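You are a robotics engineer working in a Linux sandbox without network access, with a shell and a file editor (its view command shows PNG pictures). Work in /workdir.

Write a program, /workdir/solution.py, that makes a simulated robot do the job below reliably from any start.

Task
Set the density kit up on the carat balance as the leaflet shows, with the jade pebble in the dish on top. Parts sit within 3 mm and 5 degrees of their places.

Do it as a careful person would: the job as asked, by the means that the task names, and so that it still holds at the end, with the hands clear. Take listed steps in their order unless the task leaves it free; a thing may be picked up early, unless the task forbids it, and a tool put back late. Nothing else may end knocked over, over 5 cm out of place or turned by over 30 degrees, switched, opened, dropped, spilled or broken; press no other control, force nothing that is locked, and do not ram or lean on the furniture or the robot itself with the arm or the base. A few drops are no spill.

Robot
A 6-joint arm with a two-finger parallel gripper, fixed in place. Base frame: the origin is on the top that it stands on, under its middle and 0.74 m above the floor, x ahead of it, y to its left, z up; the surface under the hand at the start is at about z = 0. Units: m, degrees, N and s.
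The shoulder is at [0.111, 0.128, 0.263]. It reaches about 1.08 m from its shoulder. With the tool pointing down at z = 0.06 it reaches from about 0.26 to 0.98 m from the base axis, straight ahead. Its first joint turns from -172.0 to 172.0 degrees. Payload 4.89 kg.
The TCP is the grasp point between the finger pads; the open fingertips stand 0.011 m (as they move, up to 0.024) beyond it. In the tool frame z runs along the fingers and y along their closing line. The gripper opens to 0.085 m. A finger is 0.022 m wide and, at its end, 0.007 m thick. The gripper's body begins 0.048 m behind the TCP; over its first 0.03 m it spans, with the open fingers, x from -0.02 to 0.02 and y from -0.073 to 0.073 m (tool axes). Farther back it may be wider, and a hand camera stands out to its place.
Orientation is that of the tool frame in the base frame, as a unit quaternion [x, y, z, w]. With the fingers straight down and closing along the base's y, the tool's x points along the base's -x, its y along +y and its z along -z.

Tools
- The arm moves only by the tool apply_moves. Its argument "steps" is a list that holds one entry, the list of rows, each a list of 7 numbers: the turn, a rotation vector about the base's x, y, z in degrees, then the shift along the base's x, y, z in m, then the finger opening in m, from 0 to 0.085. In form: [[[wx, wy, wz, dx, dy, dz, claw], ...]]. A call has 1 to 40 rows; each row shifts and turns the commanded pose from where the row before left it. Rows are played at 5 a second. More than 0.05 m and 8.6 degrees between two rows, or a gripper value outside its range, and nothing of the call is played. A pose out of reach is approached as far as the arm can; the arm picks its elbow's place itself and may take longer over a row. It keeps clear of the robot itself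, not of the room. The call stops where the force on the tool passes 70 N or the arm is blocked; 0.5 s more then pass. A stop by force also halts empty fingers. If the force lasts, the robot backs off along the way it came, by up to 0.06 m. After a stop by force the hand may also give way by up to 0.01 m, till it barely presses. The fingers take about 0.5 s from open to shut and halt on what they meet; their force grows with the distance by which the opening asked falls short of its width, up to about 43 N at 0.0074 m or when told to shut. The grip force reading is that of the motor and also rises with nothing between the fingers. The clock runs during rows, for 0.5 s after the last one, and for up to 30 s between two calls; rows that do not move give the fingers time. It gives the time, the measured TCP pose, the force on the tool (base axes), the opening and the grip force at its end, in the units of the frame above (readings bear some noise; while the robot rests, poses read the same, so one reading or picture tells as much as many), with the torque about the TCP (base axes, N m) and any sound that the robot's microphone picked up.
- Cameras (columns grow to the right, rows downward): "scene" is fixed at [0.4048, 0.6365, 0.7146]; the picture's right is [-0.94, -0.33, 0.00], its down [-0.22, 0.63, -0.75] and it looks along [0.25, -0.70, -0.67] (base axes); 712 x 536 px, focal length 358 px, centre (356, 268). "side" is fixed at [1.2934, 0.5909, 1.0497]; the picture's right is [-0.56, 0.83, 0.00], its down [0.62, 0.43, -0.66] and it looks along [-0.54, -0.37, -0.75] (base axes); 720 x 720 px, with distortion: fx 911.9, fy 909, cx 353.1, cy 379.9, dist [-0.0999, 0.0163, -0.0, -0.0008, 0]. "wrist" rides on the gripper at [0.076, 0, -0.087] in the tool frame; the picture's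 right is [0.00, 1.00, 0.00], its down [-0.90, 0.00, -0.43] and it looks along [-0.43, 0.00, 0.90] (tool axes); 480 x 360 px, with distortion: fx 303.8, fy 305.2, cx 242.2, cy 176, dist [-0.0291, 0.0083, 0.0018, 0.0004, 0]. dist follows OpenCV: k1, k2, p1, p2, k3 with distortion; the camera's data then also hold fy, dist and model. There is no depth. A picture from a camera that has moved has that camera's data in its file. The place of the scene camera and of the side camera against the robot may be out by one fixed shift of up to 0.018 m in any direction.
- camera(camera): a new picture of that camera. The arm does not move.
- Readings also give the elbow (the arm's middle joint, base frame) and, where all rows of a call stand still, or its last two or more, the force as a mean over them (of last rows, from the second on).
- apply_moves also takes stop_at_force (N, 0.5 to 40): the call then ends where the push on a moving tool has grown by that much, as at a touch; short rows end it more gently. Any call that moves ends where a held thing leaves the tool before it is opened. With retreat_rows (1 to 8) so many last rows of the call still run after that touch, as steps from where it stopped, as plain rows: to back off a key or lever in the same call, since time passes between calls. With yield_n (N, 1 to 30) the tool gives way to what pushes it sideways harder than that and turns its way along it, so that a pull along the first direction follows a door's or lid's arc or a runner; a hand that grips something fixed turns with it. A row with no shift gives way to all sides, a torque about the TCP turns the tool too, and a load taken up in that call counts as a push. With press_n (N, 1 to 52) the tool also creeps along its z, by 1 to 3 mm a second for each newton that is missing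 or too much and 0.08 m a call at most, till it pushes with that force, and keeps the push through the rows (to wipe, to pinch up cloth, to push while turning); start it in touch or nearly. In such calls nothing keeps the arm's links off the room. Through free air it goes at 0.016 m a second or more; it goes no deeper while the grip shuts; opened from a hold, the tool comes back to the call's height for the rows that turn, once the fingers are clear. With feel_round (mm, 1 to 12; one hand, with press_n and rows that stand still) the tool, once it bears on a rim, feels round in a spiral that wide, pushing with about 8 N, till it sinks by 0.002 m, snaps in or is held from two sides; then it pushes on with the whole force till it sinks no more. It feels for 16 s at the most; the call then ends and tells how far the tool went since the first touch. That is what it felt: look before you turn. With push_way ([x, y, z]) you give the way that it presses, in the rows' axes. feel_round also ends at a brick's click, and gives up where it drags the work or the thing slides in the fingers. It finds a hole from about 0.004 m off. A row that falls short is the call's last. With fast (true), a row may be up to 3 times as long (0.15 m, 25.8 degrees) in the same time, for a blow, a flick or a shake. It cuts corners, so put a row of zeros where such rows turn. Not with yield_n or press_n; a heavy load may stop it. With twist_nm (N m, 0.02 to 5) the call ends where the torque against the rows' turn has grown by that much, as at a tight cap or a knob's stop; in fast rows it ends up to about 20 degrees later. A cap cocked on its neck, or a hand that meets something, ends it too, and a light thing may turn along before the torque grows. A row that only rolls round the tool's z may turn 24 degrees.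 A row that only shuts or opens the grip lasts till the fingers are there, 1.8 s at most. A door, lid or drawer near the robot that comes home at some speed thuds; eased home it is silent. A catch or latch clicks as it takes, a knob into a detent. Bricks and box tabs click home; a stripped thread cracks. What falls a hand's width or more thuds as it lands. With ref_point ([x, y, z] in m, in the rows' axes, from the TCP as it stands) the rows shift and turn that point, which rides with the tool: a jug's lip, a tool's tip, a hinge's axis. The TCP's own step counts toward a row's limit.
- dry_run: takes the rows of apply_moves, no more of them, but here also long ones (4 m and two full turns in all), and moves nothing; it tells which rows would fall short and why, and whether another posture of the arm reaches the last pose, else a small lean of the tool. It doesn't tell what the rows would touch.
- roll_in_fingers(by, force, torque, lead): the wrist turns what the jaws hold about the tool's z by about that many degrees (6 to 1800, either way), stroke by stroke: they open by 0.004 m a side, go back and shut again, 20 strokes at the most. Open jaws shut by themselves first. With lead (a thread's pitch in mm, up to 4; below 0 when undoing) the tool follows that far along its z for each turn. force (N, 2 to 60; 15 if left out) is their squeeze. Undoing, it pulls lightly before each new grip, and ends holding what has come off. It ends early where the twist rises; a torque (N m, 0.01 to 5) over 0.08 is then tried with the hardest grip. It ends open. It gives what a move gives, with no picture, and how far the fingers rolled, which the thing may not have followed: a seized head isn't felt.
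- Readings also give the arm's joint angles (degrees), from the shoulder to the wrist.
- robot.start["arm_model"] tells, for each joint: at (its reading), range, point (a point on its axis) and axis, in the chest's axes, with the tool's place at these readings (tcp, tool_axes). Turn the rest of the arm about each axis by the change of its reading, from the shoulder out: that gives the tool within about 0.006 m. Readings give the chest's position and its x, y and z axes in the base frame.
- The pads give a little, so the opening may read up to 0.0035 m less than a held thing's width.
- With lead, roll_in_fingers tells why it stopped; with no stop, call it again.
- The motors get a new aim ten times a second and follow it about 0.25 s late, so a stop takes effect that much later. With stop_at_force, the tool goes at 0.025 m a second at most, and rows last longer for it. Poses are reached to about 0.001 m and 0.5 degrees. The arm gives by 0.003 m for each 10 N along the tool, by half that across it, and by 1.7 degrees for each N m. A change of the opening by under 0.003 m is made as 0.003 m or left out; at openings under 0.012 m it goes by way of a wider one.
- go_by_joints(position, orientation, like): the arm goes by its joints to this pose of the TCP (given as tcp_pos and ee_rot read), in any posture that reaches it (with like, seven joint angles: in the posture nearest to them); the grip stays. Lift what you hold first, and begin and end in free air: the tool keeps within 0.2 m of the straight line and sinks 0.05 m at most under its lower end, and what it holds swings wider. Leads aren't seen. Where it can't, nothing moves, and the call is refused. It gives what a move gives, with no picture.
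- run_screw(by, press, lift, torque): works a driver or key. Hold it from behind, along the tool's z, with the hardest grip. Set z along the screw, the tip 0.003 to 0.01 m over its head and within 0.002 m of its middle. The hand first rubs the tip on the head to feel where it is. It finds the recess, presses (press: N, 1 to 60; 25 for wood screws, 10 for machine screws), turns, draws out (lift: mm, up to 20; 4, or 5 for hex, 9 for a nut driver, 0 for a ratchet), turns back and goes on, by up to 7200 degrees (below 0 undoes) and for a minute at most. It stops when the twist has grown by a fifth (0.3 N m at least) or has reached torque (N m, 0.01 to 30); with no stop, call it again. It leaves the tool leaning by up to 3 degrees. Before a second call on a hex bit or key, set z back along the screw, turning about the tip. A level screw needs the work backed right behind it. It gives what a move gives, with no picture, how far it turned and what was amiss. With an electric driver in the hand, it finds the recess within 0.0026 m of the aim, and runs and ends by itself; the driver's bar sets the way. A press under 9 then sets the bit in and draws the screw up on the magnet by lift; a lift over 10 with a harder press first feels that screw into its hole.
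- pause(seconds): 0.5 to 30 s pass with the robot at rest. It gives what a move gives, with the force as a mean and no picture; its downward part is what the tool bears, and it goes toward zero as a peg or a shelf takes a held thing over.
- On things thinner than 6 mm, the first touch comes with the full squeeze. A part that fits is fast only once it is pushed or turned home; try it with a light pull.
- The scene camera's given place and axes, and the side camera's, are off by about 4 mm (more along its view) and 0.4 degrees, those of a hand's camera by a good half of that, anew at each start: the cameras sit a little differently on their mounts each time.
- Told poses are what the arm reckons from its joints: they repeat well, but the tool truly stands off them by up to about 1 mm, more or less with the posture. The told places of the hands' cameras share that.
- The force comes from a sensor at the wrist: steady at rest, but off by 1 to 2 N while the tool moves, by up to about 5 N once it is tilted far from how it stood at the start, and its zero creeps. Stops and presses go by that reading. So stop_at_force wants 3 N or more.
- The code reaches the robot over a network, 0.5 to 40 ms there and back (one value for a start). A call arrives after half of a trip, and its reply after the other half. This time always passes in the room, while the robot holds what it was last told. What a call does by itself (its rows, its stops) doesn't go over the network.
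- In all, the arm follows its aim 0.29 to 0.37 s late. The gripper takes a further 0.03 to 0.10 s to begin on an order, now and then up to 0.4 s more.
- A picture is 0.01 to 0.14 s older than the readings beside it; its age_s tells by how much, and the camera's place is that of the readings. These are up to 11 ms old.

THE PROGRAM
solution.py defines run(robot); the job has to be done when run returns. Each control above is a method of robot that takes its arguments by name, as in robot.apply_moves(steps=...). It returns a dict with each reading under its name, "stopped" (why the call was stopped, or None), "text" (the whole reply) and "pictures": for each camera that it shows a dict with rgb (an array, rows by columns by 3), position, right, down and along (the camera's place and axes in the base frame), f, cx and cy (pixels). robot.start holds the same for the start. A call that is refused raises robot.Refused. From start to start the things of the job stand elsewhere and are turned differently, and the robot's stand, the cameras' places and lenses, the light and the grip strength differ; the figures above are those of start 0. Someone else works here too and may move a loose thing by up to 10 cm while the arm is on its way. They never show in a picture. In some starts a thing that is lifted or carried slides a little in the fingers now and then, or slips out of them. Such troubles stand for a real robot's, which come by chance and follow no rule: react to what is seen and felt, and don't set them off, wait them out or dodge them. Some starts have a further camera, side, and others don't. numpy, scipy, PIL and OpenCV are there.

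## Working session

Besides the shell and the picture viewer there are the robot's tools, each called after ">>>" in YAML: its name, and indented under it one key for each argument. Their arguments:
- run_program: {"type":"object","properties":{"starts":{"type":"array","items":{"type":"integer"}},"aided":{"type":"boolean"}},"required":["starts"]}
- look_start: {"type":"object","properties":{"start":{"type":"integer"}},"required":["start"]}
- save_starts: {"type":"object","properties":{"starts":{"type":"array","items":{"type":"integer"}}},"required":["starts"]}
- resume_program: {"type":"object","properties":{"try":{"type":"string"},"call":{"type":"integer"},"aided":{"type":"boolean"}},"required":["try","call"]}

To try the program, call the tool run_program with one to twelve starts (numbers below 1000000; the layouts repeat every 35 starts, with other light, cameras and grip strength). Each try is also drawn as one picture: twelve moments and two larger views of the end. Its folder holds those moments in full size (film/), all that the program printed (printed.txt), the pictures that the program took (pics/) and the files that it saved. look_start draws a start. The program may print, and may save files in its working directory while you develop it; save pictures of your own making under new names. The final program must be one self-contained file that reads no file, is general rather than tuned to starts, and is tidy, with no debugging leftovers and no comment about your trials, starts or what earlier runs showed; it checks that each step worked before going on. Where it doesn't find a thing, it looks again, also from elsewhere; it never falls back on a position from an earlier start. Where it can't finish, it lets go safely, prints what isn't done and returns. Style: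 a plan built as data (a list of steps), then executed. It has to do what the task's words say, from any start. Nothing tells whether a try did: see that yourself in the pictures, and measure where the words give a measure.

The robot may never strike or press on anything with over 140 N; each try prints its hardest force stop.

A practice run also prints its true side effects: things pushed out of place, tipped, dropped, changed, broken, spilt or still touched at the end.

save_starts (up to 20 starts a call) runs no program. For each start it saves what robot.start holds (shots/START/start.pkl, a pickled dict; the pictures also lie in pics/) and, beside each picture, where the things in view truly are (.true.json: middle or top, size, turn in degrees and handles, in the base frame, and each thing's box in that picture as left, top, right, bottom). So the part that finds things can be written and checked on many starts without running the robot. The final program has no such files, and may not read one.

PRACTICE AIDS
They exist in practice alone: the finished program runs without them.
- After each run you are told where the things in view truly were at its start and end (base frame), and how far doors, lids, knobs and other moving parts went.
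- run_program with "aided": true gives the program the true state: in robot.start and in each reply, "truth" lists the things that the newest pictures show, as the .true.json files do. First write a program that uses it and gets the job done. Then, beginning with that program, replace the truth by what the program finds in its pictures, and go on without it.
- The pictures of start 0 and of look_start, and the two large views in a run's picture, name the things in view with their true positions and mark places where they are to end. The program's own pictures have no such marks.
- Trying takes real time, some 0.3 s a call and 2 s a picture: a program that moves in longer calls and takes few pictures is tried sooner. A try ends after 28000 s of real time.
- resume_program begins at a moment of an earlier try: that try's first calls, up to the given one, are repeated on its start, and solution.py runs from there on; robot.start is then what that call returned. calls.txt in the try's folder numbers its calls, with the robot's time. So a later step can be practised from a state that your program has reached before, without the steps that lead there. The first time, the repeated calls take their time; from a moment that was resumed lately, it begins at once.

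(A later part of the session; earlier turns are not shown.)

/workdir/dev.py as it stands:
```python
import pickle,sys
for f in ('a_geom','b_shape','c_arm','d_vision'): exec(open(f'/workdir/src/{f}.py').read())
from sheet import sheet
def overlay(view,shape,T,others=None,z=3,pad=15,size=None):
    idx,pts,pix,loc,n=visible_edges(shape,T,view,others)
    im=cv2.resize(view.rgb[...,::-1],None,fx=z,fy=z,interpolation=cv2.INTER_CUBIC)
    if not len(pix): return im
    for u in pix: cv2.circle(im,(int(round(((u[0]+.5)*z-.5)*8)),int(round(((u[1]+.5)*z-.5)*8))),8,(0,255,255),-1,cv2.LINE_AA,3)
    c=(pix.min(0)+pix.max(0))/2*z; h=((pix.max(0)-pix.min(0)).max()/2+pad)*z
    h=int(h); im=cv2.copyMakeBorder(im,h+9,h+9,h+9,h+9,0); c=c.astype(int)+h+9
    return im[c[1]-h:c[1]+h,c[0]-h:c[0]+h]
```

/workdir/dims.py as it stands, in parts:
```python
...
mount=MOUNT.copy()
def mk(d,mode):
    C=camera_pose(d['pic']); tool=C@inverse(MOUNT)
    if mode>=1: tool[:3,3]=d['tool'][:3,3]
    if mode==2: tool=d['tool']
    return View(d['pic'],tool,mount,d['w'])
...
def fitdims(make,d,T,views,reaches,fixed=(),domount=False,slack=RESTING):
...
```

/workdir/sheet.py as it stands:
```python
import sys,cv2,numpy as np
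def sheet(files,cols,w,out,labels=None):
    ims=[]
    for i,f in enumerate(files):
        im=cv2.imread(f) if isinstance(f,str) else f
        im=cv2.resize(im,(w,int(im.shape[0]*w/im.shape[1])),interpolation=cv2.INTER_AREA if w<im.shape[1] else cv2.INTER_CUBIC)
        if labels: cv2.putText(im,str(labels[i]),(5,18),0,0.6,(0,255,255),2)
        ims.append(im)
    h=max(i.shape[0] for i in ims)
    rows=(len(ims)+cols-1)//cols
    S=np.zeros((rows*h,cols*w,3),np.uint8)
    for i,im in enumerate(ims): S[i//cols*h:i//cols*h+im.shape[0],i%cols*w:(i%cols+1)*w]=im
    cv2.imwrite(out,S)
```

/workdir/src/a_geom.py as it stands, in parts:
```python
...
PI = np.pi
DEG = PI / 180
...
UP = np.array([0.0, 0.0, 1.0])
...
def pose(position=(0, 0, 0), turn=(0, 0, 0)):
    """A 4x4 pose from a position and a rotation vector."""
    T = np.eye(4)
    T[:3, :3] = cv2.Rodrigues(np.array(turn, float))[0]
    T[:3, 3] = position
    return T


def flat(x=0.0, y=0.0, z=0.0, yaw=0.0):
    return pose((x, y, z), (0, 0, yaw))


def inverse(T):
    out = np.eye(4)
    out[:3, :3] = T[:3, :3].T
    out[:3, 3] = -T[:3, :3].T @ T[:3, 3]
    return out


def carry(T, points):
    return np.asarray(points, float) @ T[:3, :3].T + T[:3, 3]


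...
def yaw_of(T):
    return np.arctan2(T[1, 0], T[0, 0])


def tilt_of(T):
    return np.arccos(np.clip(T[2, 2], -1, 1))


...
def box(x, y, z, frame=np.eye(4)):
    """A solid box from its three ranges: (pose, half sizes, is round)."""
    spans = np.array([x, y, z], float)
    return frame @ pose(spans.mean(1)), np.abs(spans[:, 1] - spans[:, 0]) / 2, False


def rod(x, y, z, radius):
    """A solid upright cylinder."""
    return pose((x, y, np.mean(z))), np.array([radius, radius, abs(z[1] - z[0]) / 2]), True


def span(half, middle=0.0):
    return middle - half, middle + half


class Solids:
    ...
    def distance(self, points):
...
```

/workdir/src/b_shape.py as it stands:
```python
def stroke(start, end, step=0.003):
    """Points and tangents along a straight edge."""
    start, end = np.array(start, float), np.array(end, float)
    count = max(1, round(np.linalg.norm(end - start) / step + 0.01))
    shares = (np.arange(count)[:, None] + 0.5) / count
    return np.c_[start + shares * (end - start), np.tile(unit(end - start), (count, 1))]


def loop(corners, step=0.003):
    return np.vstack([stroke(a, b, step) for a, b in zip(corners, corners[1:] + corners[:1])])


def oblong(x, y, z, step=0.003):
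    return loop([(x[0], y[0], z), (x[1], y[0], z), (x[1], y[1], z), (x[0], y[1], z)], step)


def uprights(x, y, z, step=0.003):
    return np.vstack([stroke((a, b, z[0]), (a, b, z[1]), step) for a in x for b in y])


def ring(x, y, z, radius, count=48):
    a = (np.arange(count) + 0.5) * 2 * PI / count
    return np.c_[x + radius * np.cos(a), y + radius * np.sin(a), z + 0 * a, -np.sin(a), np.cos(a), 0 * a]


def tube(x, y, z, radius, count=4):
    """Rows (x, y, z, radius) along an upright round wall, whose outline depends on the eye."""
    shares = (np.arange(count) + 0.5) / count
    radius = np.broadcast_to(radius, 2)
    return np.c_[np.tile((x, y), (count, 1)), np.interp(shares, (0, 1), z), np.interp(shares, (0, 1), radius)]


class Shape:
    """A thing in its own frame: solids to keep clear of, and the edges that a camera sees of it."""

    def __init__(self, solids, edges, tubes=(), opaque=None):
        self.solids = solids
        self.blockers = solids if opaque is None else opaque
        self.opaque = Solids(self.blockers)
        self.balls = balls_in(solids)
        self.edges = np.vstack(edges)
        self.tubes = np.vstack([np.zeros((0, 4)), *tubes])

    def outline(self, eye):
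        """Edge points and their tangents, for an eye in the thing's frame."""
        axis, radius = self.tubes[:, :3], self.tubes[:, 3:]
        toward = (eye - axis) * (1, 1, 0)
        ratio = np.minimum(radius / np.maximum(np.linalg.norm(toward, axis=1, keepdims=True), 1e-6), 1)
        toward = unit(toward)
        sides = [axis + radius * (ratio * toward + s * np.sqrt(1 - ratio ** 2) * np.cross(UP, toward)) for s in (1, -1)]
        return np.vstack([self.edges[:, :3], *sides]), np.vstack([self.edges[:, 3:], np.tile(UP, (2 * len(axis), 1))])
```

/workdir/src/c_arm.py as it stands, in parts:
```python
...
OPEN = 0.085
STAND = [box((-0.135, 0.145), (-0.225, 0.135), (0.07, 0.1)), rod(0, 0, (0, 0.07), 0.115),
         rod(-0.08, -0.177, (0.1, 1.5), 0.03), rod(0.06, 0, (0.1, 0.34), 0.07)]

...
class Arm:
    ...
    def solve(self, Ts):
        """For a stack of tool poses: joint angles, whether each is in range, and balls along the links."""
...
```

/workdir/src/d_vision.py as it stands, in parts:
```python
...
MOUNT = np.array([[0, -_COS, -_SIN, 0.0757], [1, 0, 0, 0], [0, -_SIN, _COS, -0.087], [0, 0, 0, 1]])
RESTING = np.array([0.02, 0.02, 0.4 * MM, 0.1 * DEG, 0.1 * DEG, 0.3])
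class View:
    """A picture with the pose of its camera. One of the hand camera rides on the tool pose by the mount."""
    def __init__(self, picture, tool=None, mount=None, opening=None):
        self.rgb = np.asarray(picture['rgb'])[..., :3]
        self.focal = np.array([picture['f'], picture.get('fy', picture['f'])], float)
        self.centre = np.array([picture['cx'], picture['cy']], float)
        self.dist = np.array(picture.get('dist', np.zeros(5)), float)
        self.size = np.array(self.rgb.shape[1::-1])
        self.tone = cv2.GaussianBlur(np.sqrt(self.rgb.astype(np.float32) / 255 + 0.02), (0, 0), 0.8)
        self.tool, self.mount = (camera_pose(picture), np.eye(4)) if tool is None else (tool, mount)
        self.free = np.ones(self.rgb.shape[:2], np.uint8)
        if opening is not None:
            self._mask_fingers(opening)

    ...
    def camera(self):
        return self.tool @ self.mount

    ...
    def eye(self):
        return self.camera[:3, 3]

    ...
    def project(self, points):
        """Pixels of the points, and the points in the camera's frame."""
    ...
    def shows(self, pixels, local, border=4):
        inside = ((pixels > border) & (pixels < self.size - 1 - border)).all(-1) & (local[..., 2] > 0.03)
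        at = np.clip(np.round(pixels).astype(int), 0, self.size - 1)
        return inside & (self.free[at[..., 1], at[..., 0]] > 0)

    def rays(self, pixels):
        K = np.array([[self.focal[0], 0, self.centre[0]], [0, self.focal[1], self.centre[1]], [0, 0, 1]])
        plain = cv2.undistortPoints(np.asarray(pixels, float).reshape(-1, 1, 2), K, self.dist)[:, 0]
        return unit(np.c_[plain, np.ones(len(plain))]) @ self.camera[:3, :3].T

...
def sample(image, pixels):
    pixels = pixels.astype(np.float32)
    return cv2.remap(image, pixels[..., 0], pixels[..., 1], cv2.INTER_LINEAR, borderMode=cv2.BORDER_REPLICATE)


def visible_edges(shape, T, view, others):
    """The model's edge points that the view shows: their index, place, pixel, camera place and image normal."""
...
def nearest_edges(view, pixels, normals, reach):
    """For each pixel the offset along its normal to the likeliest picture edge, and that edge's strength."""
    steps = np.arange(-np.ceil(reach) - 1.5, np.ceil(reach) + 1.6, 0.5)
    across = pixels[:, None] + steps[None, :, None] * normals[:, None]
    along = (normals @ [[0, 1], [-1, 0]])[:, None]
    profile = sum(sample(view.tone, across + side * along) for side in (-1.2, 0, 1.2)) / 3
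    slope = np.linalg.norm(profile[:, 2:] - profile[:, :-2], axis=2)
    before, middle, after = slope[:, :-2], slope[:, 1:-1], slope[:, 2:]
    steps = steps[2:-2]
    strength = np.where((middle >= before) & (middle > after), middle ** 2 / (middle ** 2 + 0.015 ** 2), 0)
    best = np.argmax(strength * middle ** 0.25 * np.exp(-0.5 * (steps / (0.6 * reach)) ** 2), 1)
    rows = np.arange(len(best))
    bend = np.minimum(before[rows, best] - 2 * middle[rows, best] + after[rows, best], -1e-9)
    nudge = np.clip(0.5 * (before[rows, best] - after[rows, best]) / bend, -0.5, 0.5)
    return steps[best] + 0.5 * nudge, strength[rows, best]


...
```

View /workdir/v/s1.png

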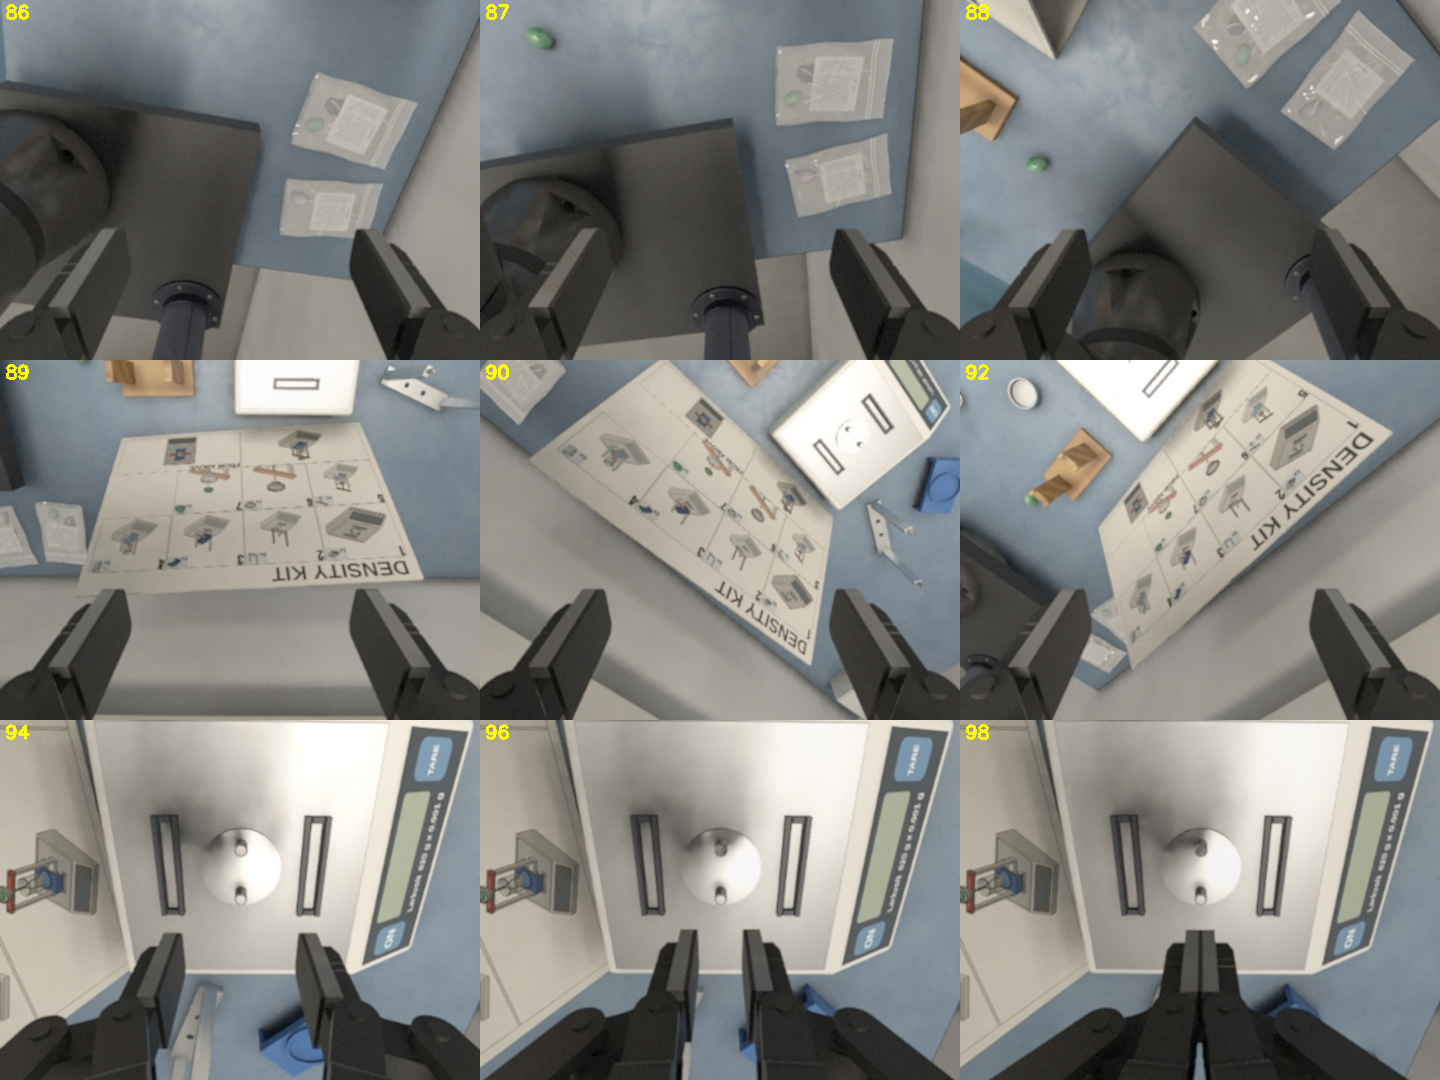

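```bash
cd /workdir; python3 - <<'E'
import re
s=open('src/d_vision.py').read()
s=s.replace("self.tone = cv2.GaussianBlur(np.sqrt(self.rgb.astype(np.float32) / 255 + 0.02), (0, 0), 0.8)","self.light = cv2.GaussianBlur((self.rgb.astype(np.float32) / 255) ** 2.2, (0, 0), 0.7)")
s=s.replace("""    profile = sum(sample(view.tone, across + side * along) for side in (-1.2, 0, 1.2)) / 3
    slope = np.linalg.norm(profile[:, 2:] - profile[:, :-2], axis=2)
""","""    profile = sum(sample(view.light, across + side * along) for side in (-1.2, 0, 1.2)) / 3
    profile /= (profile.mean(1, keepdims=True) + 0.01) ** 0.7
    slope = np.linalg.norm(profile[:, 2:] - profile[:, :-2], axis=2)
""")
s=s.replace("middle ** 2 + 0.015 ** 2","middle ** 2 + 0.035 ** 2")
open('src/d_vision.py','w').write(s)
E
cat > dims3.py <<'E'
from dims import *
mount[:]=MOUNT@pose((.00055,-.00115,.006),np.array([-.085,.16,0])*DEG)
V=[mk(d,1) for d in D]
def tri(*obs):
    A=np.zeros((3,3));b=np.zeros(3)
    for i,u in obs:
        d=V[i].rays([u])[0];M=np.eye(3)-np.outer(d,d);A+=M;b+=M@V[i].eye
    p=np.linalg.solve(A,b); return (p*1000).round(1),[np.linalg.norm(V[i].project(p)[0]-u).round(1) for i,u in obs]
print('plate corner top',tri((86,(259,131)),(87,(253,127)),(88,(236,124))),'bottom',tri((86,(259,123)),(87,(251,119)),(88,(236,117))))
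print('plate back',tri((86,(219,328)),(87,(285,324))), 'col',tri((86,(187,308)),(87,(246,313))))
def leaf(d):
    G=pose(turn=(d['a']*10,0,0))
    e=[loop([tuple(carry(G,(x,0,z))) for x,z in ((-d['w'],0),(d['w'],0),(d['w'],d['h']),(-d['w'],d['h']))],.01)]
    return Shape([box(span(.2),(-.002,-.001),(0,.3),G)],e)
print('leaf corners',tri((89,(423,219)),(90,(331,304)),(92,(432,73))),tri((89,(76,236)),(90,(50,101)),(92,(172,308))),tri((89,(123,78)),(92,(139,166))))
sh,T=fitdims(leaf,dict(a=52,w=210,h=305),flat(.515,-.134,0,4*DEG),V[89:93],(25,20,15,12,10,8,6,4,3,2,2))
ims=[overlay(V[90],sh,T)]
def wires(d):
    e=[]
    for k in (1,-1):
        P=[(k*d['x0'],0,.009),(k*d['x0'],0,d['z0']),(k*d['x1'],0,d['z1']),(k*d['x1'],0,.088)]
        e+=[stroke(a,b) for a,b in zip(P,P[1:])]
    return Shape([box(span(.062),span(.009),(.088,.098))],e)
ims+=[overlay(V[80],wires(dict(x0=.015,x1=.002,z0=.032,z1=.052)),flat(.3239,.17625,0,61.2*DEG))]
def bal2(d):
    def pan(x,s): return (x,d['y0']+s*(d['y1']-d['y0']),d['z0']+s*(d['z1']-d['z0']))
    e=[loop([pan(-d['x'],0),pan(d['x'],0),pan(d['x'],1),pan(-d['x'],1)],.005),loop([pan(-d['lx'],d['l0']*10),pan(d['lx'],d['l0']*10),pan(d['lx'],d['l1']*10),pan(-d['lx'],d['l1']*10)],.005)]
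    return Shape([box(span(.092),(-.09,.09),(0,.06))],e)
sh,T=fitdims(bal2,dict(x=84,y0=98,y1=150,z0=57,z1=30,lx=45,l0=15,l1=60),flat(.6,-.0148),V[:17]+V[89:93],(14,12,10,8,6,4,3,2,2),slack=RESTING*1e-4)
ims+=[overlay(V[15],sh,T)]
def bridge2(d):
    s=[box(span(d['x']),span(d['y']),(d['z0'],d['z1']))]
    e=[oblong(span(d['x']),span(d['y']),d['z1']),ring(0,0,d['z2'],d['ro']),ring(0,0,d['z2'],d['ri']),ring(0,0,d['z1'],d['ro']),ring(0,0,d['z1'],d['ri'])]
    for a in np.arange(24)*PI/12: s+=[box((d['ri'],d['ro']-.0002),span(.0036),(d['z1']-.001,d['z2']),flat(yaw=a))]
    for k in (1,-1):
        y=(k*d['yi'],k*d['y'])
        s+=[box(span(d['x']),y,(0,d['z0']+.001))]
        e+=[uprights(span(d['x']),y,(0,d['z0'])),oblong(span(d['x']),y,0),stroke((k*d['x'],-d['yi'],d['z0']),(k*d['x'],d['yi'],d['z0']))]
    return Shape(s,e)
sh,T=fitdims(bridge2,dict(x=29,y=50,z0=22,z1=30,z2=35.5,ro=29,ri=26.2,yi=44),flat(.806,.0617,0,-135.7*DEG),V[33:45],(4,3,3,2,2,2,2),slack=RESTING*(1,1,.01,1,1,1))
ims+=[overlay(V[i],sh,T) for i in (44,42,37)]
sheet(ims,3,600,'v/s1.png')
E
python3 dims3.py
```

```text
plate corner top (array([ 148.7, -215.1,   93.3]), [np.float64(1.3), np.float64(1.1), np.float64(0.3)]) bottom (array([ 150.1, -215.2,   70.3]), [np.float64(1.5), np.float64(1.0), np.float64(0.8)])
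plate back (array([-125.7, -216.6,   95. ]), [np.float64(0.1), np.float64(0.1)]) col (array([ -78.7, -171.2,  109.7]), [np.float64(0.1), np.float64(0.1)])
leaf corners (array([ 733.2, -268.3,  268.1]), [np.float64(0.5), np.float64(1.2), np.float64(1.2)]) (array([ 320.3, -295.5,  266.6]), [np.float64(0.6), np.float64(0.5), np.float64(0.2)]) (array([ 308.2, -148. ,    2.4]), [np.float64(0.2), np.float64(0.2)])
leaf support 0.849 511 [ 516.41 -133.06    2.74] 3.93 {'a': 52.7, 'w': 210.54, 'h': 302.98}
bal2 support 0.854 1622 [600.   -14.81  -0.  ] 0.0 {'x': 83.97, 'y0': 96.17, 'y1': 149.06, 'z0': 58.0, 'z1': 29.64, 'lx': 46.98, 'l0': 12.06, 'l1': 56.38}
bridge2 support 0.608 3701 [8.060e+02 6.164e+01 1.000e-02] -135.79 {'x': 28.82, 'y': 49.73, 'z0': 22.34, 'z1': 30.47, 'z2': 35.79, 'ro': 28.68, 'ri': 26.87, 'yi': 44.27}
```

View /workdir/v/s1.png

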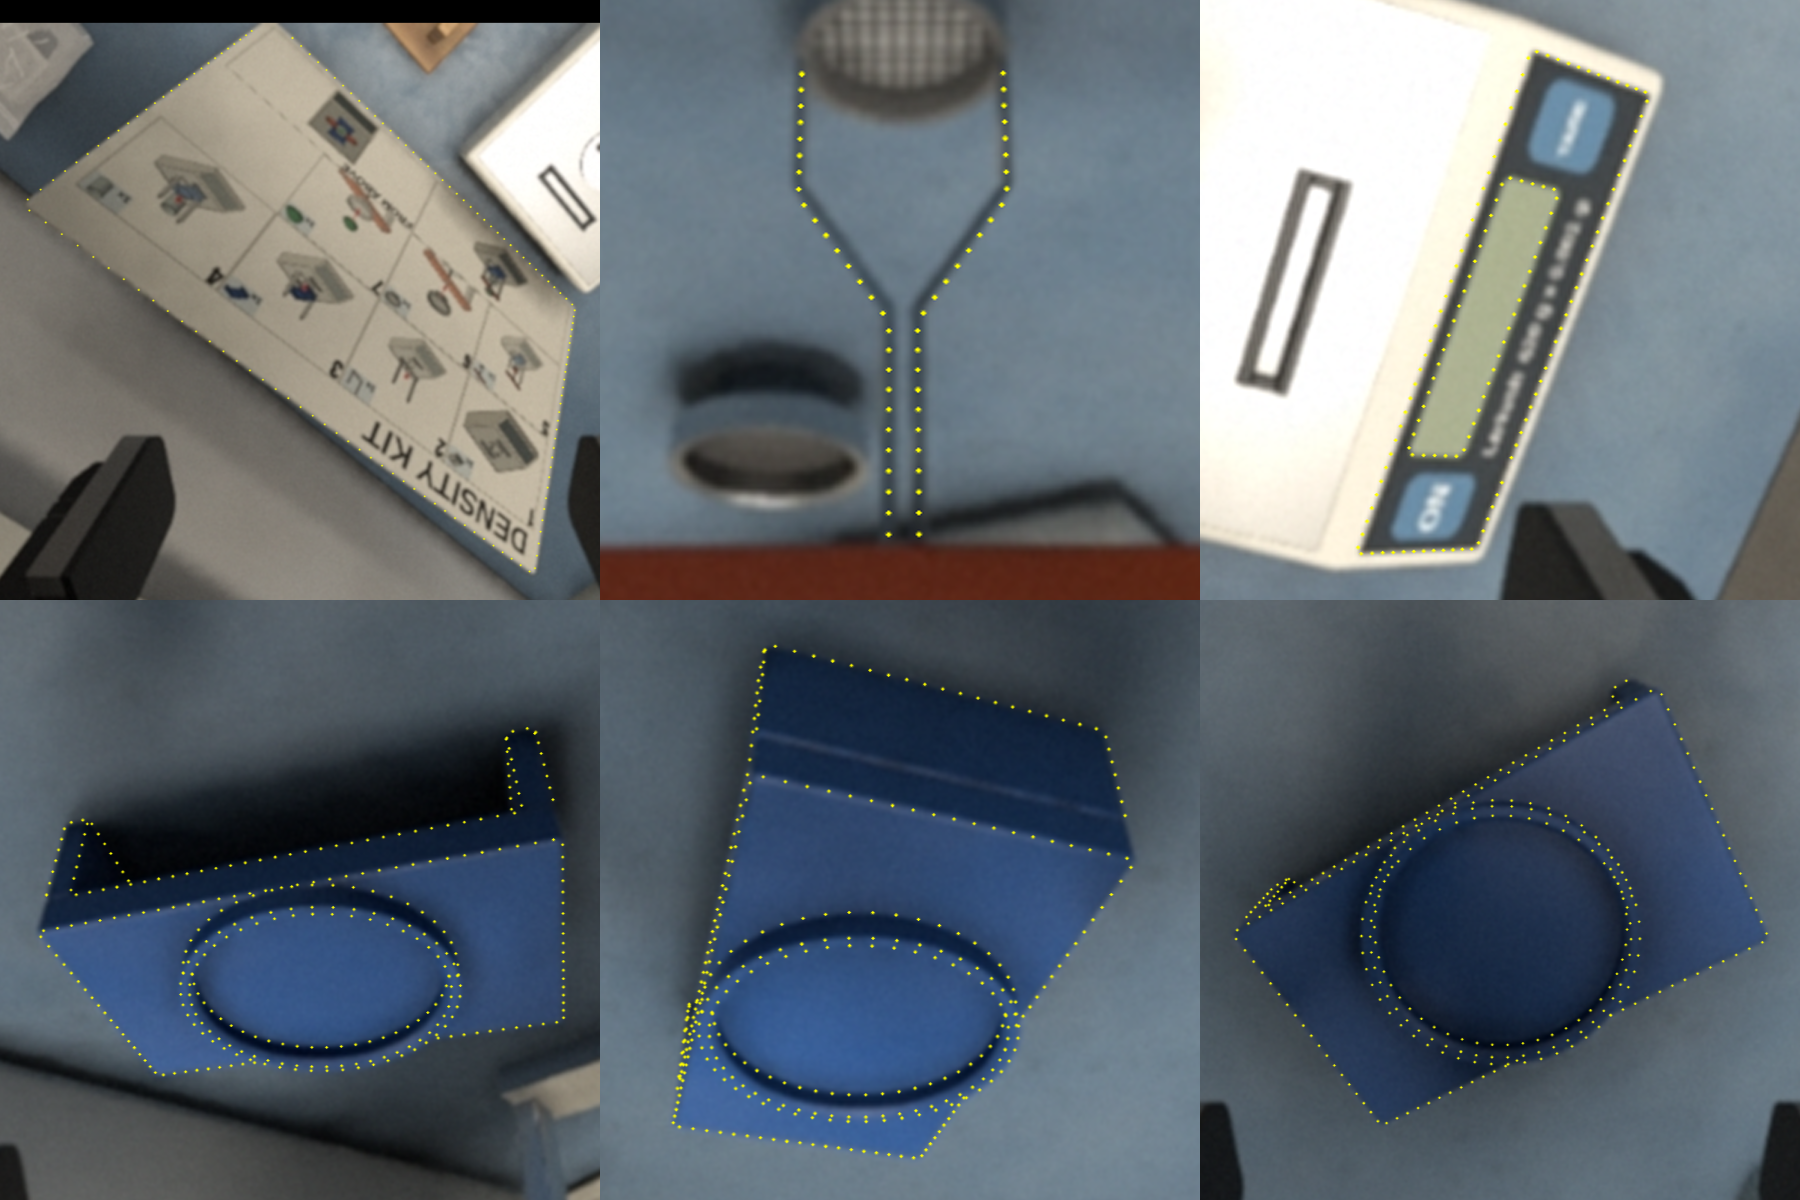

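```bash
cd /workdir
python3 - <<'E'
s=open('src/b_shape.py').read()
s=s.replace('''    """A thing in its own frame: solids to keep clear of, and the edges that a camera sees of it."""

    def __init__(self, solids, edges, tubes=(), opaque=None):
        self.solids = solids
''','''    """A thing in its own frame: solids to keep clear of, and the edges that a camera sees of it.

    marks are the edges to search for from afar; period is the turn after which it looks the same, 0 if round.
    """

    def __init__(self, solids, edges, marks, tubes=(), opaque=None, period=PI):
        self.solids, self.period, self.marks = solids, period, np.vstack(marks)
''')
open('src/b_shape.py','w').write(s)
s=open('src/c_arm.py').read()
s=s.replace("box((-0.135, 0.145), (-0.225, 0.135), (0.07, 0.1))","box((-0.13, 0.151), (-0.217, 0.135), (0.068, 0.098))").replace("rod(-0.08, -0.177,","rod(-0.079, -0.172,")
open('src/c_arm.py','w').write(s)
E
cat > src/b_things.py <<'E'


PLATE_TOP, PAN_TOP, POST_TOP, DECK_TOP, BAR_UNDER, BAR_TOP, DISH_FLOOR = 0.062, 0.066, 0.13, 0.0305, 0.088, 0.098, 0.015
SIDES = (1, -1)


def balance_shape():
    """Origin under the pan's middle; x runs along the pan's two pins and y toward the display."""
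    def panel(x, shares, step):
        y, z = np.interp(shares, (0, 1), (0.0962, 0.1491)), np.interp(shares, (0, 1), (0.058, 0.0296))
        return loop([(-x, y[0], z[0]), (x, y[0], z[0]), (x, y[1], z[1]), (-x, y[1], z[1])], step)

    slope = pose((0, 0.09, PLATE_TOP), (-28.2 * DEG, 0, 0))
    solids = [box(span(0.092), span(0.09), (0, PLATE_TOP)), box(span(0.092), (0.09, 0.155), (0, 0.027)),
              box(span(0.092), (0, 0.073), (-0.028, -0.0005), slope), rod(0, 0, (PLATE_TOP, PAN_TOP), 0.026)]
    solids += [rod(s * 0.016, 0, (PAN_TOP, 0.079), 0.004) for s in SIDES]
    edges = [ring(0, 0, PAN_TOP, 0.0258), oblong(span(0.0847), span(0.0818), PLATE_TOP, 0.008),
             panel(0.084, (0, 1), 0.008), panel(0.047, (0.12, 0.564), 0.008)]
    edges += [ring(s * 0.016, 0, 0.079, 0.0028, 12) for s in SIDES]
    marks = [panel(0.084, (0, 1), 0.012), panel(0.047, (0.12, 0.564), 0.012),
             loop([(-0.091, 0.09, 0.058), (-0.091, -0.089, 0.058), (0.091, -0.089, 0.058), (0.091, 0.09, 0.058)], 0.02)[:27]]
    walls = []
    for y in (0.047, -0.047):
        edges += [oblong(span(a), span(b, y), z) for a, b in ((0.0339, 0.008), (0.0296, 0.0035)) for z in (PLATE_TOP, 0.068)]
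        marks += [oblong(span(0.033), span(0.007, y), 0.065, 0.008)]
        walls += [box(span(0.0339), (y + s * 0.0035, y + s * 0.008), (PLATE_TOP, 0.068)) for s in SIDES]
        walls += [box((s * 0.0296, s * 0.0339), span(0.008, y), (PLATE_TOP, 0.068)) for s in SIDES]
    tubes = [tube(s * 0.016, 0, (PAN_TOP, 0.078), 0.004) for s in SIDES]
    return Shape(solids, edges, marks, tubes, solids + walls, 2 * PI)


def frame_shape():
    """A bar along x with two holes, and at each end a post with a pin on top."""
    x, y = span(0.0578), span(0.013)
    solids = [box(x, y, (0, 0.01))]
    edges = [oblong(x, y, 0.01), oblong(x, y, 0)]
    marks = [oblong(x, y, 0.01, 0.006)]
    for s in SIDES:
        x, y = span(0.0039, s * 0.0538), span(0.0067)
        solids += [box(x, y, (0.01, POST_TOP)), rod(s * 0.0538, 0, (POST_TOP, 0.144), 0.003)]
        edges += [uprights(x, y, (0.01, POST_TOP), 0.005), oblong(x, y, POST_TOP, 0.002), ring(s * 0.016, 0, 0.01, 0.0043, 16)]
        marks += [uprights((s * 0.0538,), span(0.004), (0.02, 0.14), 0.012)]
    tubes = [tube(s * 0.0538, 0, (POST_TOP, 0.142), 0.0029, 5) for s in SIDES]
    return Shape(solids, edges, marks, tubes)


def bridge_shape():
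    """A deck along y on two thin legs, with a ring on top."""
    x, y = span(0.0288), span(0.0497)
    solids = [box(x, y, (0.0223, DECK_TOP))] + [box(x, (s * 0.0443, s * 0.0497), (0, 0.024)) for s in SIDES]
    edges = [oblong(x, y, DECK_TOP)] + [ring(0, 0, z, r) for z in (DECK_TOP, 0.0358) for r in (0.0287, 0.0268)]
    for s in SIDES:
        leg = (s * 0.0443, s * 0.0497)
        edges += [uprights(x, leg, (0, 0.0223)), oblong(x, leg, 0), stroke((s * x[1], -0.044, 0.0223), (s * x[1], 0.044, 0.0223))]
    wall = [box((0.0268, 0.0285), span(0.0036), (0.029, 0.0358), flat(yaw=a)) for a in np.arange(24) * PI / 12]
    marks = [oblong(x, y, DECK_TOP, 0.006), ring(0, 0, 0.033, 0.0275, 24)]
    return Shape(solids + [rod(0, 0, (DECK_TOP, 0.036), 0.029)], edges, marks, opaque=solids + wall)


def cup_shape():
    edges = [ring(0, 0, 0.0695, 0.0259, 64), ring(0, 0, 0.0003, 0.0248)]
    marks = [ring(0, 0, 0.0695, 0.0255, 40), ring(0, 0, 0, 0.0248, 40)]
    return Shape([rod(0, 0, (0, 0.07), 0.026)], edges, marks, [tube(0, 0, (0, 0.0695), (0.0248, 0.0254), 20)],
                 [rod(0, 0, (0, 0.02), 0.0248)], 0)


def hanger_shape():
    """A bar along x with a pin on top, and below it a basket on two wires."""
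    x, y = span(0.0616), span(0.0088)
    opaque = [box(x, y, (BAR_UNDER + 0.0003, BAR_TOP)), rod(0, 0, (BAR_TOP, 0.106), 0.003), rod(0, 0, (0, 0.0084), 0.016)]
    wires = [box(span(0.016), span(0.0015), (0.008, 0.04)), box(span(0.003), span(0.0015), (0.04, BAR_UNDER))]
    bar = [oblong(x, y, BAR_UNDER + 0.0003), oblong(x, y, BAR_TOP - 0.0002)]
    edges = bar + [uprights(x, y, (BAR_UNDER, BAR_TOP), 0.002), ring(0, 0, 0.0084, 0.016, 32), ring(0, 0, 0, 0.016, 32),
                   ring(0, 0, 0.0084, 0.0137, 32)] + [ring(s * 0.0538, 0, BAR_TOP - 0.0002, 0.0035, 16) for s in SIDES]
    return Shape(opaque + wires, edges, bar, [tube(0, 0, (BAR_TOP, 0.105), 0.003)], opaque)


def dish_shape():
    solids = [rod(0, 0, (0.0129, 0.021), 0.023), rod(0, 0, (0, 0.013), 0.016)]
    edges = [ring(0, 0, 0.0209, 0.0229), ring(0, 0, 0.0209, 0.021), ring(0, 0, 0.0129, 0.0229)]
    return Shape(solids, edges, [ring(0, 0, 0.02, 0.022, 40)], [tube(0, 0, (0.0129, 0.0209), 0.0229)], period=0)


def pebble_shape():
    outline = [ring(0, 0, 0.008, 0.011, 16)]
    return Shape([rod(0, 0, (0, 0.017), 0.012)], outline, outline, period=0)


def rest_shape():
    x, y = span(0.0594), span(0.0345)
    solids = [box(x, y, (0, 0.012))] + [box(span(0.005, s * 0.04), span(0.016), (0.012, 0.111)) for s in SIDES]
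    edges = [oblong(x, y, 0.012, 0.005)] + [uprights(span(0.0046, s * 0.04), span(0.0156), (0.012, 0.11), 0.012) for s in SIDES]
    return Shape(solids, edges, edges)


def leaflet_shape():
    """Origin in the middle of the card's foot; the card leans back toward -y."""
    lean = pose((0, 0, 0.003), (30.2 * DEG, 0, 0))
    corners = carry(lean, [(-0.2105, 0, 0), (0.2105, 0, 0), (0.2105, 0, 0.303), (-0.2105, 0, 0.303)])
    card = box(span(0.2105), (-0.004, -0.0005), (0, 0.303), lean)
    solids = [card, box(span(0.2105), (-0.195, -0.1), (0, 0.16))]
    return Shape(solids, [loop(list(corners), 0.01)], [loop(list(corners), 0.02)], opaque=[card], period=2 * PI)


BALANCE, LEAFLET, REST = 'balance', 'leaflet', 'hanger rest'
FRAME, BRIDGE, CUP, HANGER, DISH, PEBBLE = 'frame', 'bridge', 'cup', 'hanger', 'dish', 'pebble'
SHAPES = {BALANCE: balance_shape(), LEAFLET: leaflet_shape(), REST: rest_shape(), FRAME: frame_shape(),
          BRIDGE: bridge_shape(), CUP: cup_shape(), HANGER: hanger_shape(), DISH: dish_shape(), PEBBLE: pebble_shape()}
E
cat > src/e_search.py <<'E'


class Sweep:
    """Searches a patch of the table for a shape, by how well its marks run along the edges of several views."""

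    def __init__(self, views, origin, x, y, cell):
        self.views, self.origin, self.cell, self.layers = views, origin, cell, {}
        self.grid = np.stack(np.meshgrid(np.arange(*x, cell), np.arange(*y, cell), [0.0]), -1)[:, :, 0]
        self.grain = []
        for view in views:
            tone = cv2.GaussianBlur(np.sqrt(view.rgb.astype(np.float32) / 255 + 0.02), (0, 0), 1.0)
            gy, gx = np.gradient(tone, axis=(0, 1))
            xx, yy, xy = (gx * gx).sum(2), (gy * gy).sum(2), (gx * gy).sum(2)
            grain = np.dstack([xx - yy, 2 * xy]) / (xx + yy + 0.012 ** 2)[..., None] * view.free[..., None]
            blur = 0.4 * cell * view.focal[0] / max(view.eye[2] / max(-view.camera[2, 2], 0.4), 0.1)
            self.grain.append(cv2.GaussianBlur(grain.astype(np.float32), (0, 0), max(blur, 0.5)))

    def _layer(self, level):
        """At this level, per cell, the form that tells how well a 3D tangent runs along the pictures' edges."""
        if level not in self.layers:
            points = carry(self.origin, self.grid + UP * level * self.cell)
            total = np.zeros((6, *points.shape[:2]), np.float32)
            seen = np.full(points.shape[:2], 0.7, np.float32)
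            for view, grain in zip(self.views, self.grain):
                pixels, local = view.project(points)
                shown = view.shows(pixels, local)
                c, s = np.moveaxis(sample(grain, pixels) * shown[..., None], -1, 0)
                right, down, along = (self.origin[:3, :3].T @ view.camera[:3, :3]).T
                ray = (local[..., :2] / np.maximum(local[..., 2:], 0.03)).astype(np.float32)
                a = [right[i] - ray[..., 0] * along[i] for i in range(3)]
                b = [down[i] - ray[..., 1] * along[i] for i in range(3)]
                for k, (i, j) in enumerate(zip(*np.triu_indices(3))):
                    total[k] -= (c * (a[i] * a[j] - b[i] * b[j]) + s * (a[i] * b[j] + b[i] * a[j])) * (1 if i == j else 2)
                seen += shown
            self.layers[level] = total / seen
        return self.layers[level]

    def best(self, shape, count, lie=np.eye(4), yaws=None, avoid=None):
        """The likeliest poses of the shape, lying as given, that stand clear of the solids to avoid."""
        points, tangents = carry(lie, shape.marks[:, :3]), shape.marks[:, 3:] @ lie[:3, :3].T
        if yaws is None:
            period = shape.period if tilt_of(lie) < 0.01 else 2 * PI
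            yaws = np.arange(0, period + 1e-6, self.cell / np.hypot(*points[:, :2].T).max())
        rows, columns = self.grid.shape[:2]
        top, turn = np.full((rows, columns), -1.0, np.float32), np.zeros((rows, columns))
        for yaw in yaws:
            score = np.zeros((rows, columns), np.float32)
            cells = np.round(carry(flat(yaw=yaw), points) / self.cell).astype(int)
            for (dx, dy, level), t in zip(cells, carry(flat(yaw=yaw), tangents)):
                if abs(dx) >= columns or abs(dy) >= rows:
                    continue
                into = score[max(-dy, 0):rows - max(dy, 0), max(-dx, 0):columns - max(dx, 0)]
                layer = self._layer(level)[:, max(dy, 0):rows + min(dy, 0), max(dx, 0):columns + min(dx, 0)]
                for channel, weight in zip(layer, np.outer(t, t)[np.triu_indices(3)].astype(np.float32)):
                    if abs(weight) > 0.05:
                        into += weight * channel
            turn[score > top] = yaw
            top = np.maximum(top, score)
        peaks = np.argwhere(top == ndimage.maximum_filter(top, 5))
        found = []
        for row, column in peaks[np.argsort(-top[tuple(peaks.T)])][:400]:
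            T = self.origin @ flat(*self.grid[row, column], turn[row, column]) @ lie
            if avoid is None or avoid.distance(carry(T, shape.balls[:, :3])).min() > -0.003:
                found.append(T)
            if len(found) == count:
                break
        return found
E
cat > dev.py <<'E'
import pickle,sys,json,glob,os,time
for f in ('a_geom','b_shape','b_things','c_arm','d_vision','e_search'): exec(open(f'/workdir/src/{f}.py').read())
from sheet import sheet
np.set_printoptions(suppress=True,linewidth=170)
def overlay(view,shape,T,others=None,z=3,pad=15,size=None):
    idx,pts,pix,loc,n=visible_edges(shape,T,view,others)
    im=cv2.resize(view.rgb[...,::-1],None,fx=z,fy=z,interpolation=cv2.INTER_CUBIC)
    if not len(pix): return im
    for u in pix: cv2.circle(im,(int(round(((u[0]+.5)*z-.5)*8)),int(round(((u[1]+.5)*z-.5)*8))),8,(0,255,255),-1,cv2.LINE_AA,3)
    c=(pix.min(0)+pix.max(0))/2*z; h=((pix.max(0)-pix.min(0)).max()/2+pad)*z
    h=int(h); im=cv2.copyMakeBorder(im,h+9,h+9,h+9,h+9,0); c=c.astype(int)+h+9
    return im[c[1]-h:c[1]+h,c[0]-h:c[0]+h]
def shot_truth(s):
    T={}
    for f in glob.glob(f'/workdir/shots/{s}/pics/*.true.json'):
        for t in json.load(open(f))['things']: T[t['name']]=t
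    return T
def bal_true(t): return flat(*t['centre'][:2],0,(t['yaw']-180)*DEG)@flat(0,-.032)
E
cat > t_scene.py <<'E'
from dev import *
ims=[];lab=[]
for s in sorted(int(x) for x in os.listdir('shots')):
    d=pickle.load(open(f'shots/{s}/start.pkl','rb')); tr=shot_truth(s)
    v=View(d['pictures']['scene']); t0=time.time()
    S=Sweep([v],np.eye(4),(-0.4,1.0),(-1.0,1.0),0.008)
    c=S.best(SHAPES[BALANCE],6)
    F=[fit(SHAPES[BALANCE],T,[v],RESTING*(1,1,20,1,1,1),(3,2,2,1.5)) for T in c]
    k=int(np.argmax([f.support*min(1,f.count/300) for f in F])); T=F[k].pose
    e=''
    if 'carat balance' in tr:
        X=inverse(bal_true(tr['carat balance']))@T; e=f'err {(X[:3,3]*1000).round(0)} {yaw_of(X)/DEG:.1f}'
    print(s,k,[round(f.support,2) for f in F],T[:2,3].round(3),round(yaw_of(T)/DEG),e,round(time.time()-t0,1),flush=True)
    g=carry(T,np.stack(np.meshgrid(np.arange(0.85,-0.85,-0.005),np.arange(-.55,.4,.005),[0.]),-1)[:,:,0]); 
    im=sample(v.rgb[...,::-1],v.project(g)[0]); cv2.rectangle(im,(30,23),(310,163),(0,255,255)); ims.append(im);lab.append(s)
sheet(ims,6,320,'v/s1.png',lab)
E
python3 t_scene.py
```

```text
0 0 [np.float64(0.87), np.float64(0.22), np.float64(0.31), np.float64(0.18), np.float64(0.31), np.float64(0.48)] [ 0.612 -0.012] 0 err [12.  3.  9.] 0.0 1.4
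1 3 [np.float64(0.21), np.float64(0.27), np.float64(0.32), np.float64(0.77), np.float64(0.3), np.float64(0.16)] [ 0.608 -0.057] 0  1.4
2 1 [np.float64(0.24), np.float64(0.79), np.float64(0.22), np.float64(0.2), np.float64(0.16), np.float64(0.31)] [ 0.496 -0.069] 0  1.4
3 2 [np.float64(0.31), np.float64(0.33), np.float64(0.5), np.float64(0.25), np.float64(0.24), np.float64(0.28)] [ 0.732 -0.831] -167 err [ 132. -766.    4.] -166.6 1.4
4 3 [np.float64(0.48), np.float64(0.34), np.float64(0.38), np.float64(0.48), np.float64(0.34), np.float64(0.28)] [-0.273 -0.558] -174 err [-873. -493.   -2.] -173.9 1.3
5 3 [np.float64(0.17), np.float64(0.32), np.float64(0.22), np.float64(0.84), np.float64(0.32), np.float64(0.28)] [ 0.609 -0.015] 0 err [ 9. -0.  1.] -0.3 1.3
6 0 [np.float64(0.85), np.float64(0.25), np.float64(0.44), np.float64(0.31), np.float64(0.46), np.float64(0.29)] [ 0.598 -0.01 ] -1  1.3
8 0 [np.float64(0.87), np.float64(0.4), np.float64(0.56), np.float64(0.36), np.float64(0.32), np.float64(0.19)] [ 0.128 -0.546] -90 err [-4. -7.  4.] 0.0 1.3
9 0 [np.float64(0.82), np.float64(0.28), np.float64(0.24), np.float64(0.15), np.float64(0.22), np.float64(0.2)] [0.544 0.033] 0 err [-6. -2.  7.] -0.2 1.3
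10 0 [np.float64(0.75), np.float64(0.24), np.float64(0.22), np.float64(0.34), np.float64(0.16), np.float64(0.2)] [0.509 0.042] 2 err [9. 7. 7.] 1.7 1.3
11 0 [np.float64(0.81), np.float64(0.38), np.float64(0.41), np.float64(0.24), np.float64(0.45), np.float64(0.17)] [ 0.564 -0.11 ] 0 err [14.  5.  7.] -0.1 1.3
12 0 [np.float64(0.86), np.float64(0.45), np.float64(0.47), np.float64(0.4), np.float64(0.38), np.float64(0.58)] [ 0.552 -0.032] 0 err [  2. -17.   4.] -0.1 1.3
13 0 [np.float64(0.86), np.float64(0.33), np.float64(0.56), np.float64(0.63), np.float64(0.42), np.float64(0.51)] [ 0.608 -0.067] 0 err [ 8. -2.  7.] 0.1 1.3
14 0 [np.float64(0.8), np.float64(0.35), np.float64(0.38), np.float64(0.4), np.float64(0.27), np.float64(0.31)] [ 0.539 -0.008] 0 err [-11.   7.  11.] -0.0 1.3
15 1 [np.float64(0.33), np.float64(0.62), np.float64(0.3), np.float64(0.32), np.float64(0.27), np.float64(0.31)] [ 0.493 -0.329] 135 err [19. -1.  2.] 0.2 1.3
16 0 [np.float64(0.75), np.float64(0.34), np.float64(0.5), np.float64(0.31), np.float64(0.37), np.float64(0.36)] [ 0.495 -0.365] -45  1.3
17 0 [np.float64(0.72), np.float64(0.24), np.float64(0.24), np.float64(0.2), np.float64(0.37), np.float64(0.41)] [0.593 0.086] 0 err [-7.  1.  7.] 0.3 1.3
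18 4 [np.float64(0.28), np.float64(0.13), np.float64(0.31), np.float64(0.37), np.float64(0.84), np.float64(0.24)] [0.552 0.088] 0 err [ 2.  3. -0.] 0.2 1.3
19 0 [np.float64(0.82), np.float64(0.39), np.float64(0.38), np.float64(0.58), np.float64(0.46), np.float64(0.36)] [ 0.503 -0.052] 0 err [ 3. 13.  9.] 0.1 1.3
20 1 [np.float64(0.38), np.float64(0.75), np.float64(0.2), np.float64(0.23), np.float64(0.45), np.float64(0.19)] [ 0.482 -0.369] -45 err [ 2. -6. 14.] -0.2 1.4
21 0 [np.float64(0.84), np.float64(0.27), np.float64(0.42), np.float64(0.33), np.float64(0.49), np.float64(0.44)] [ 0.551 -0.008] 0 err [ 1.  7. 17.] -0.2 1.6
22 0 [np.float64(0.84), np.float64(0.3), np.float64(0.24), np.float64(0.25), np.float64(0.3), np.float64(0.33)] [0.491 0.03 ] 0 err [-9. -5.  1.] 0.2 1.7
23 5 [np.float64(0.64), np.float64(0.25), np.float64(0.24), np.float64(0.41), np.float64(0.18), np.float64(0.64)] [0.227 0.555] 90  1.7
24 0 [np.float64(0.8), np.float64(0.29), np.float64(0.29), np.float64(0.27), np.float64(0.35), np.float64(0.3)] [0.555 0.036] 1 err [ 5.  1. -1.] 0.5 1.6
25 0 [np.float64(0.79), np.float64(0.36), np.float64(0.46), np.float64(0.33), np.float64(0.43), np.float64(0.33)] [ 0.091 -0.592] -90 err [-8.  6.  9.] 0.1 1.6
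26 0 [np.float64(0.85), np.float64(0.23), np.float64(0.22), np.float64(0.17), np.float64(0.21), np.float64(0.24)] [0.496 0.037] 0 err [-4.  2.  6.] -0.0 1.6
27 0 [np.float64(0.84), np.float64(0.21), np.float64(0.34), np.float64(0.3), np.float64(0.31), np.float64(0.29)] [ 0.56  -0.019] 0 err [10. -4.  6.] 0.5 1.6
28 0 [np.float64(0.82), np.float64(0.24), np.float64(0.26), np.float64(0.47), np.float64(0.25), np.float64(0.44)] [ 0.597 -0.111] -1 err [-3.  4. 11.] -0.6 1.7
29 0 [np.float64(0.85), np.float64(0.36), np.float64(0.26), np.float64(0.41), np.float64(0.35), np.float64(0.42)] [0.596 0.086] 0 err [-4.  1.  4.] 0.1 1.7
30 0 [np.float64(0.71), np.float64(0.44), np.float64(0.26), np.float64(0.35), np.float64(0.37), np.float64(0.2)] [ 0.47  -0.295] -45 err [ -8. -11.  15.] 0.4 1.6
31 0 [np.float64(0.85), np.float64(0.39), np.float64(0.54), np.float64(0.36), np.float64(0.35), np.float64(0.28)] [ 0.137 -0.554] -90  1.7
32 0 [np.float64(0.74), np.float64(0.27), np.float64(0.63), np.float64(0.37), np.float64(0.33), np.float64(0.31)] [ 0.503 -0.335] 135  1.6
33 0 [np.float64(0.75), np.float64(0.39), np.float64(0.34), np.float64(0.48), np.float64(0.22), np.float64(0.28)] [0.603 0.089] 0 err [3. 4. 1.] 0.1 1.6
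34 0 [np.float64(0.86), np.float64(0.4), np.float64(0.37), np.float64(0.53), np.float64(0.42), np.float64(0.22)] [ 0.091 -0.59 ] -90  1.7
42 0 [np.float64(0.72), np.float64(0.31), np.float64(0.47), np.float64(0.26), np.float64(0.36), np.float64(0.25)] [ 0.493 -0.359] -45 err [2. 9. 5.] -0.2 1.7
```

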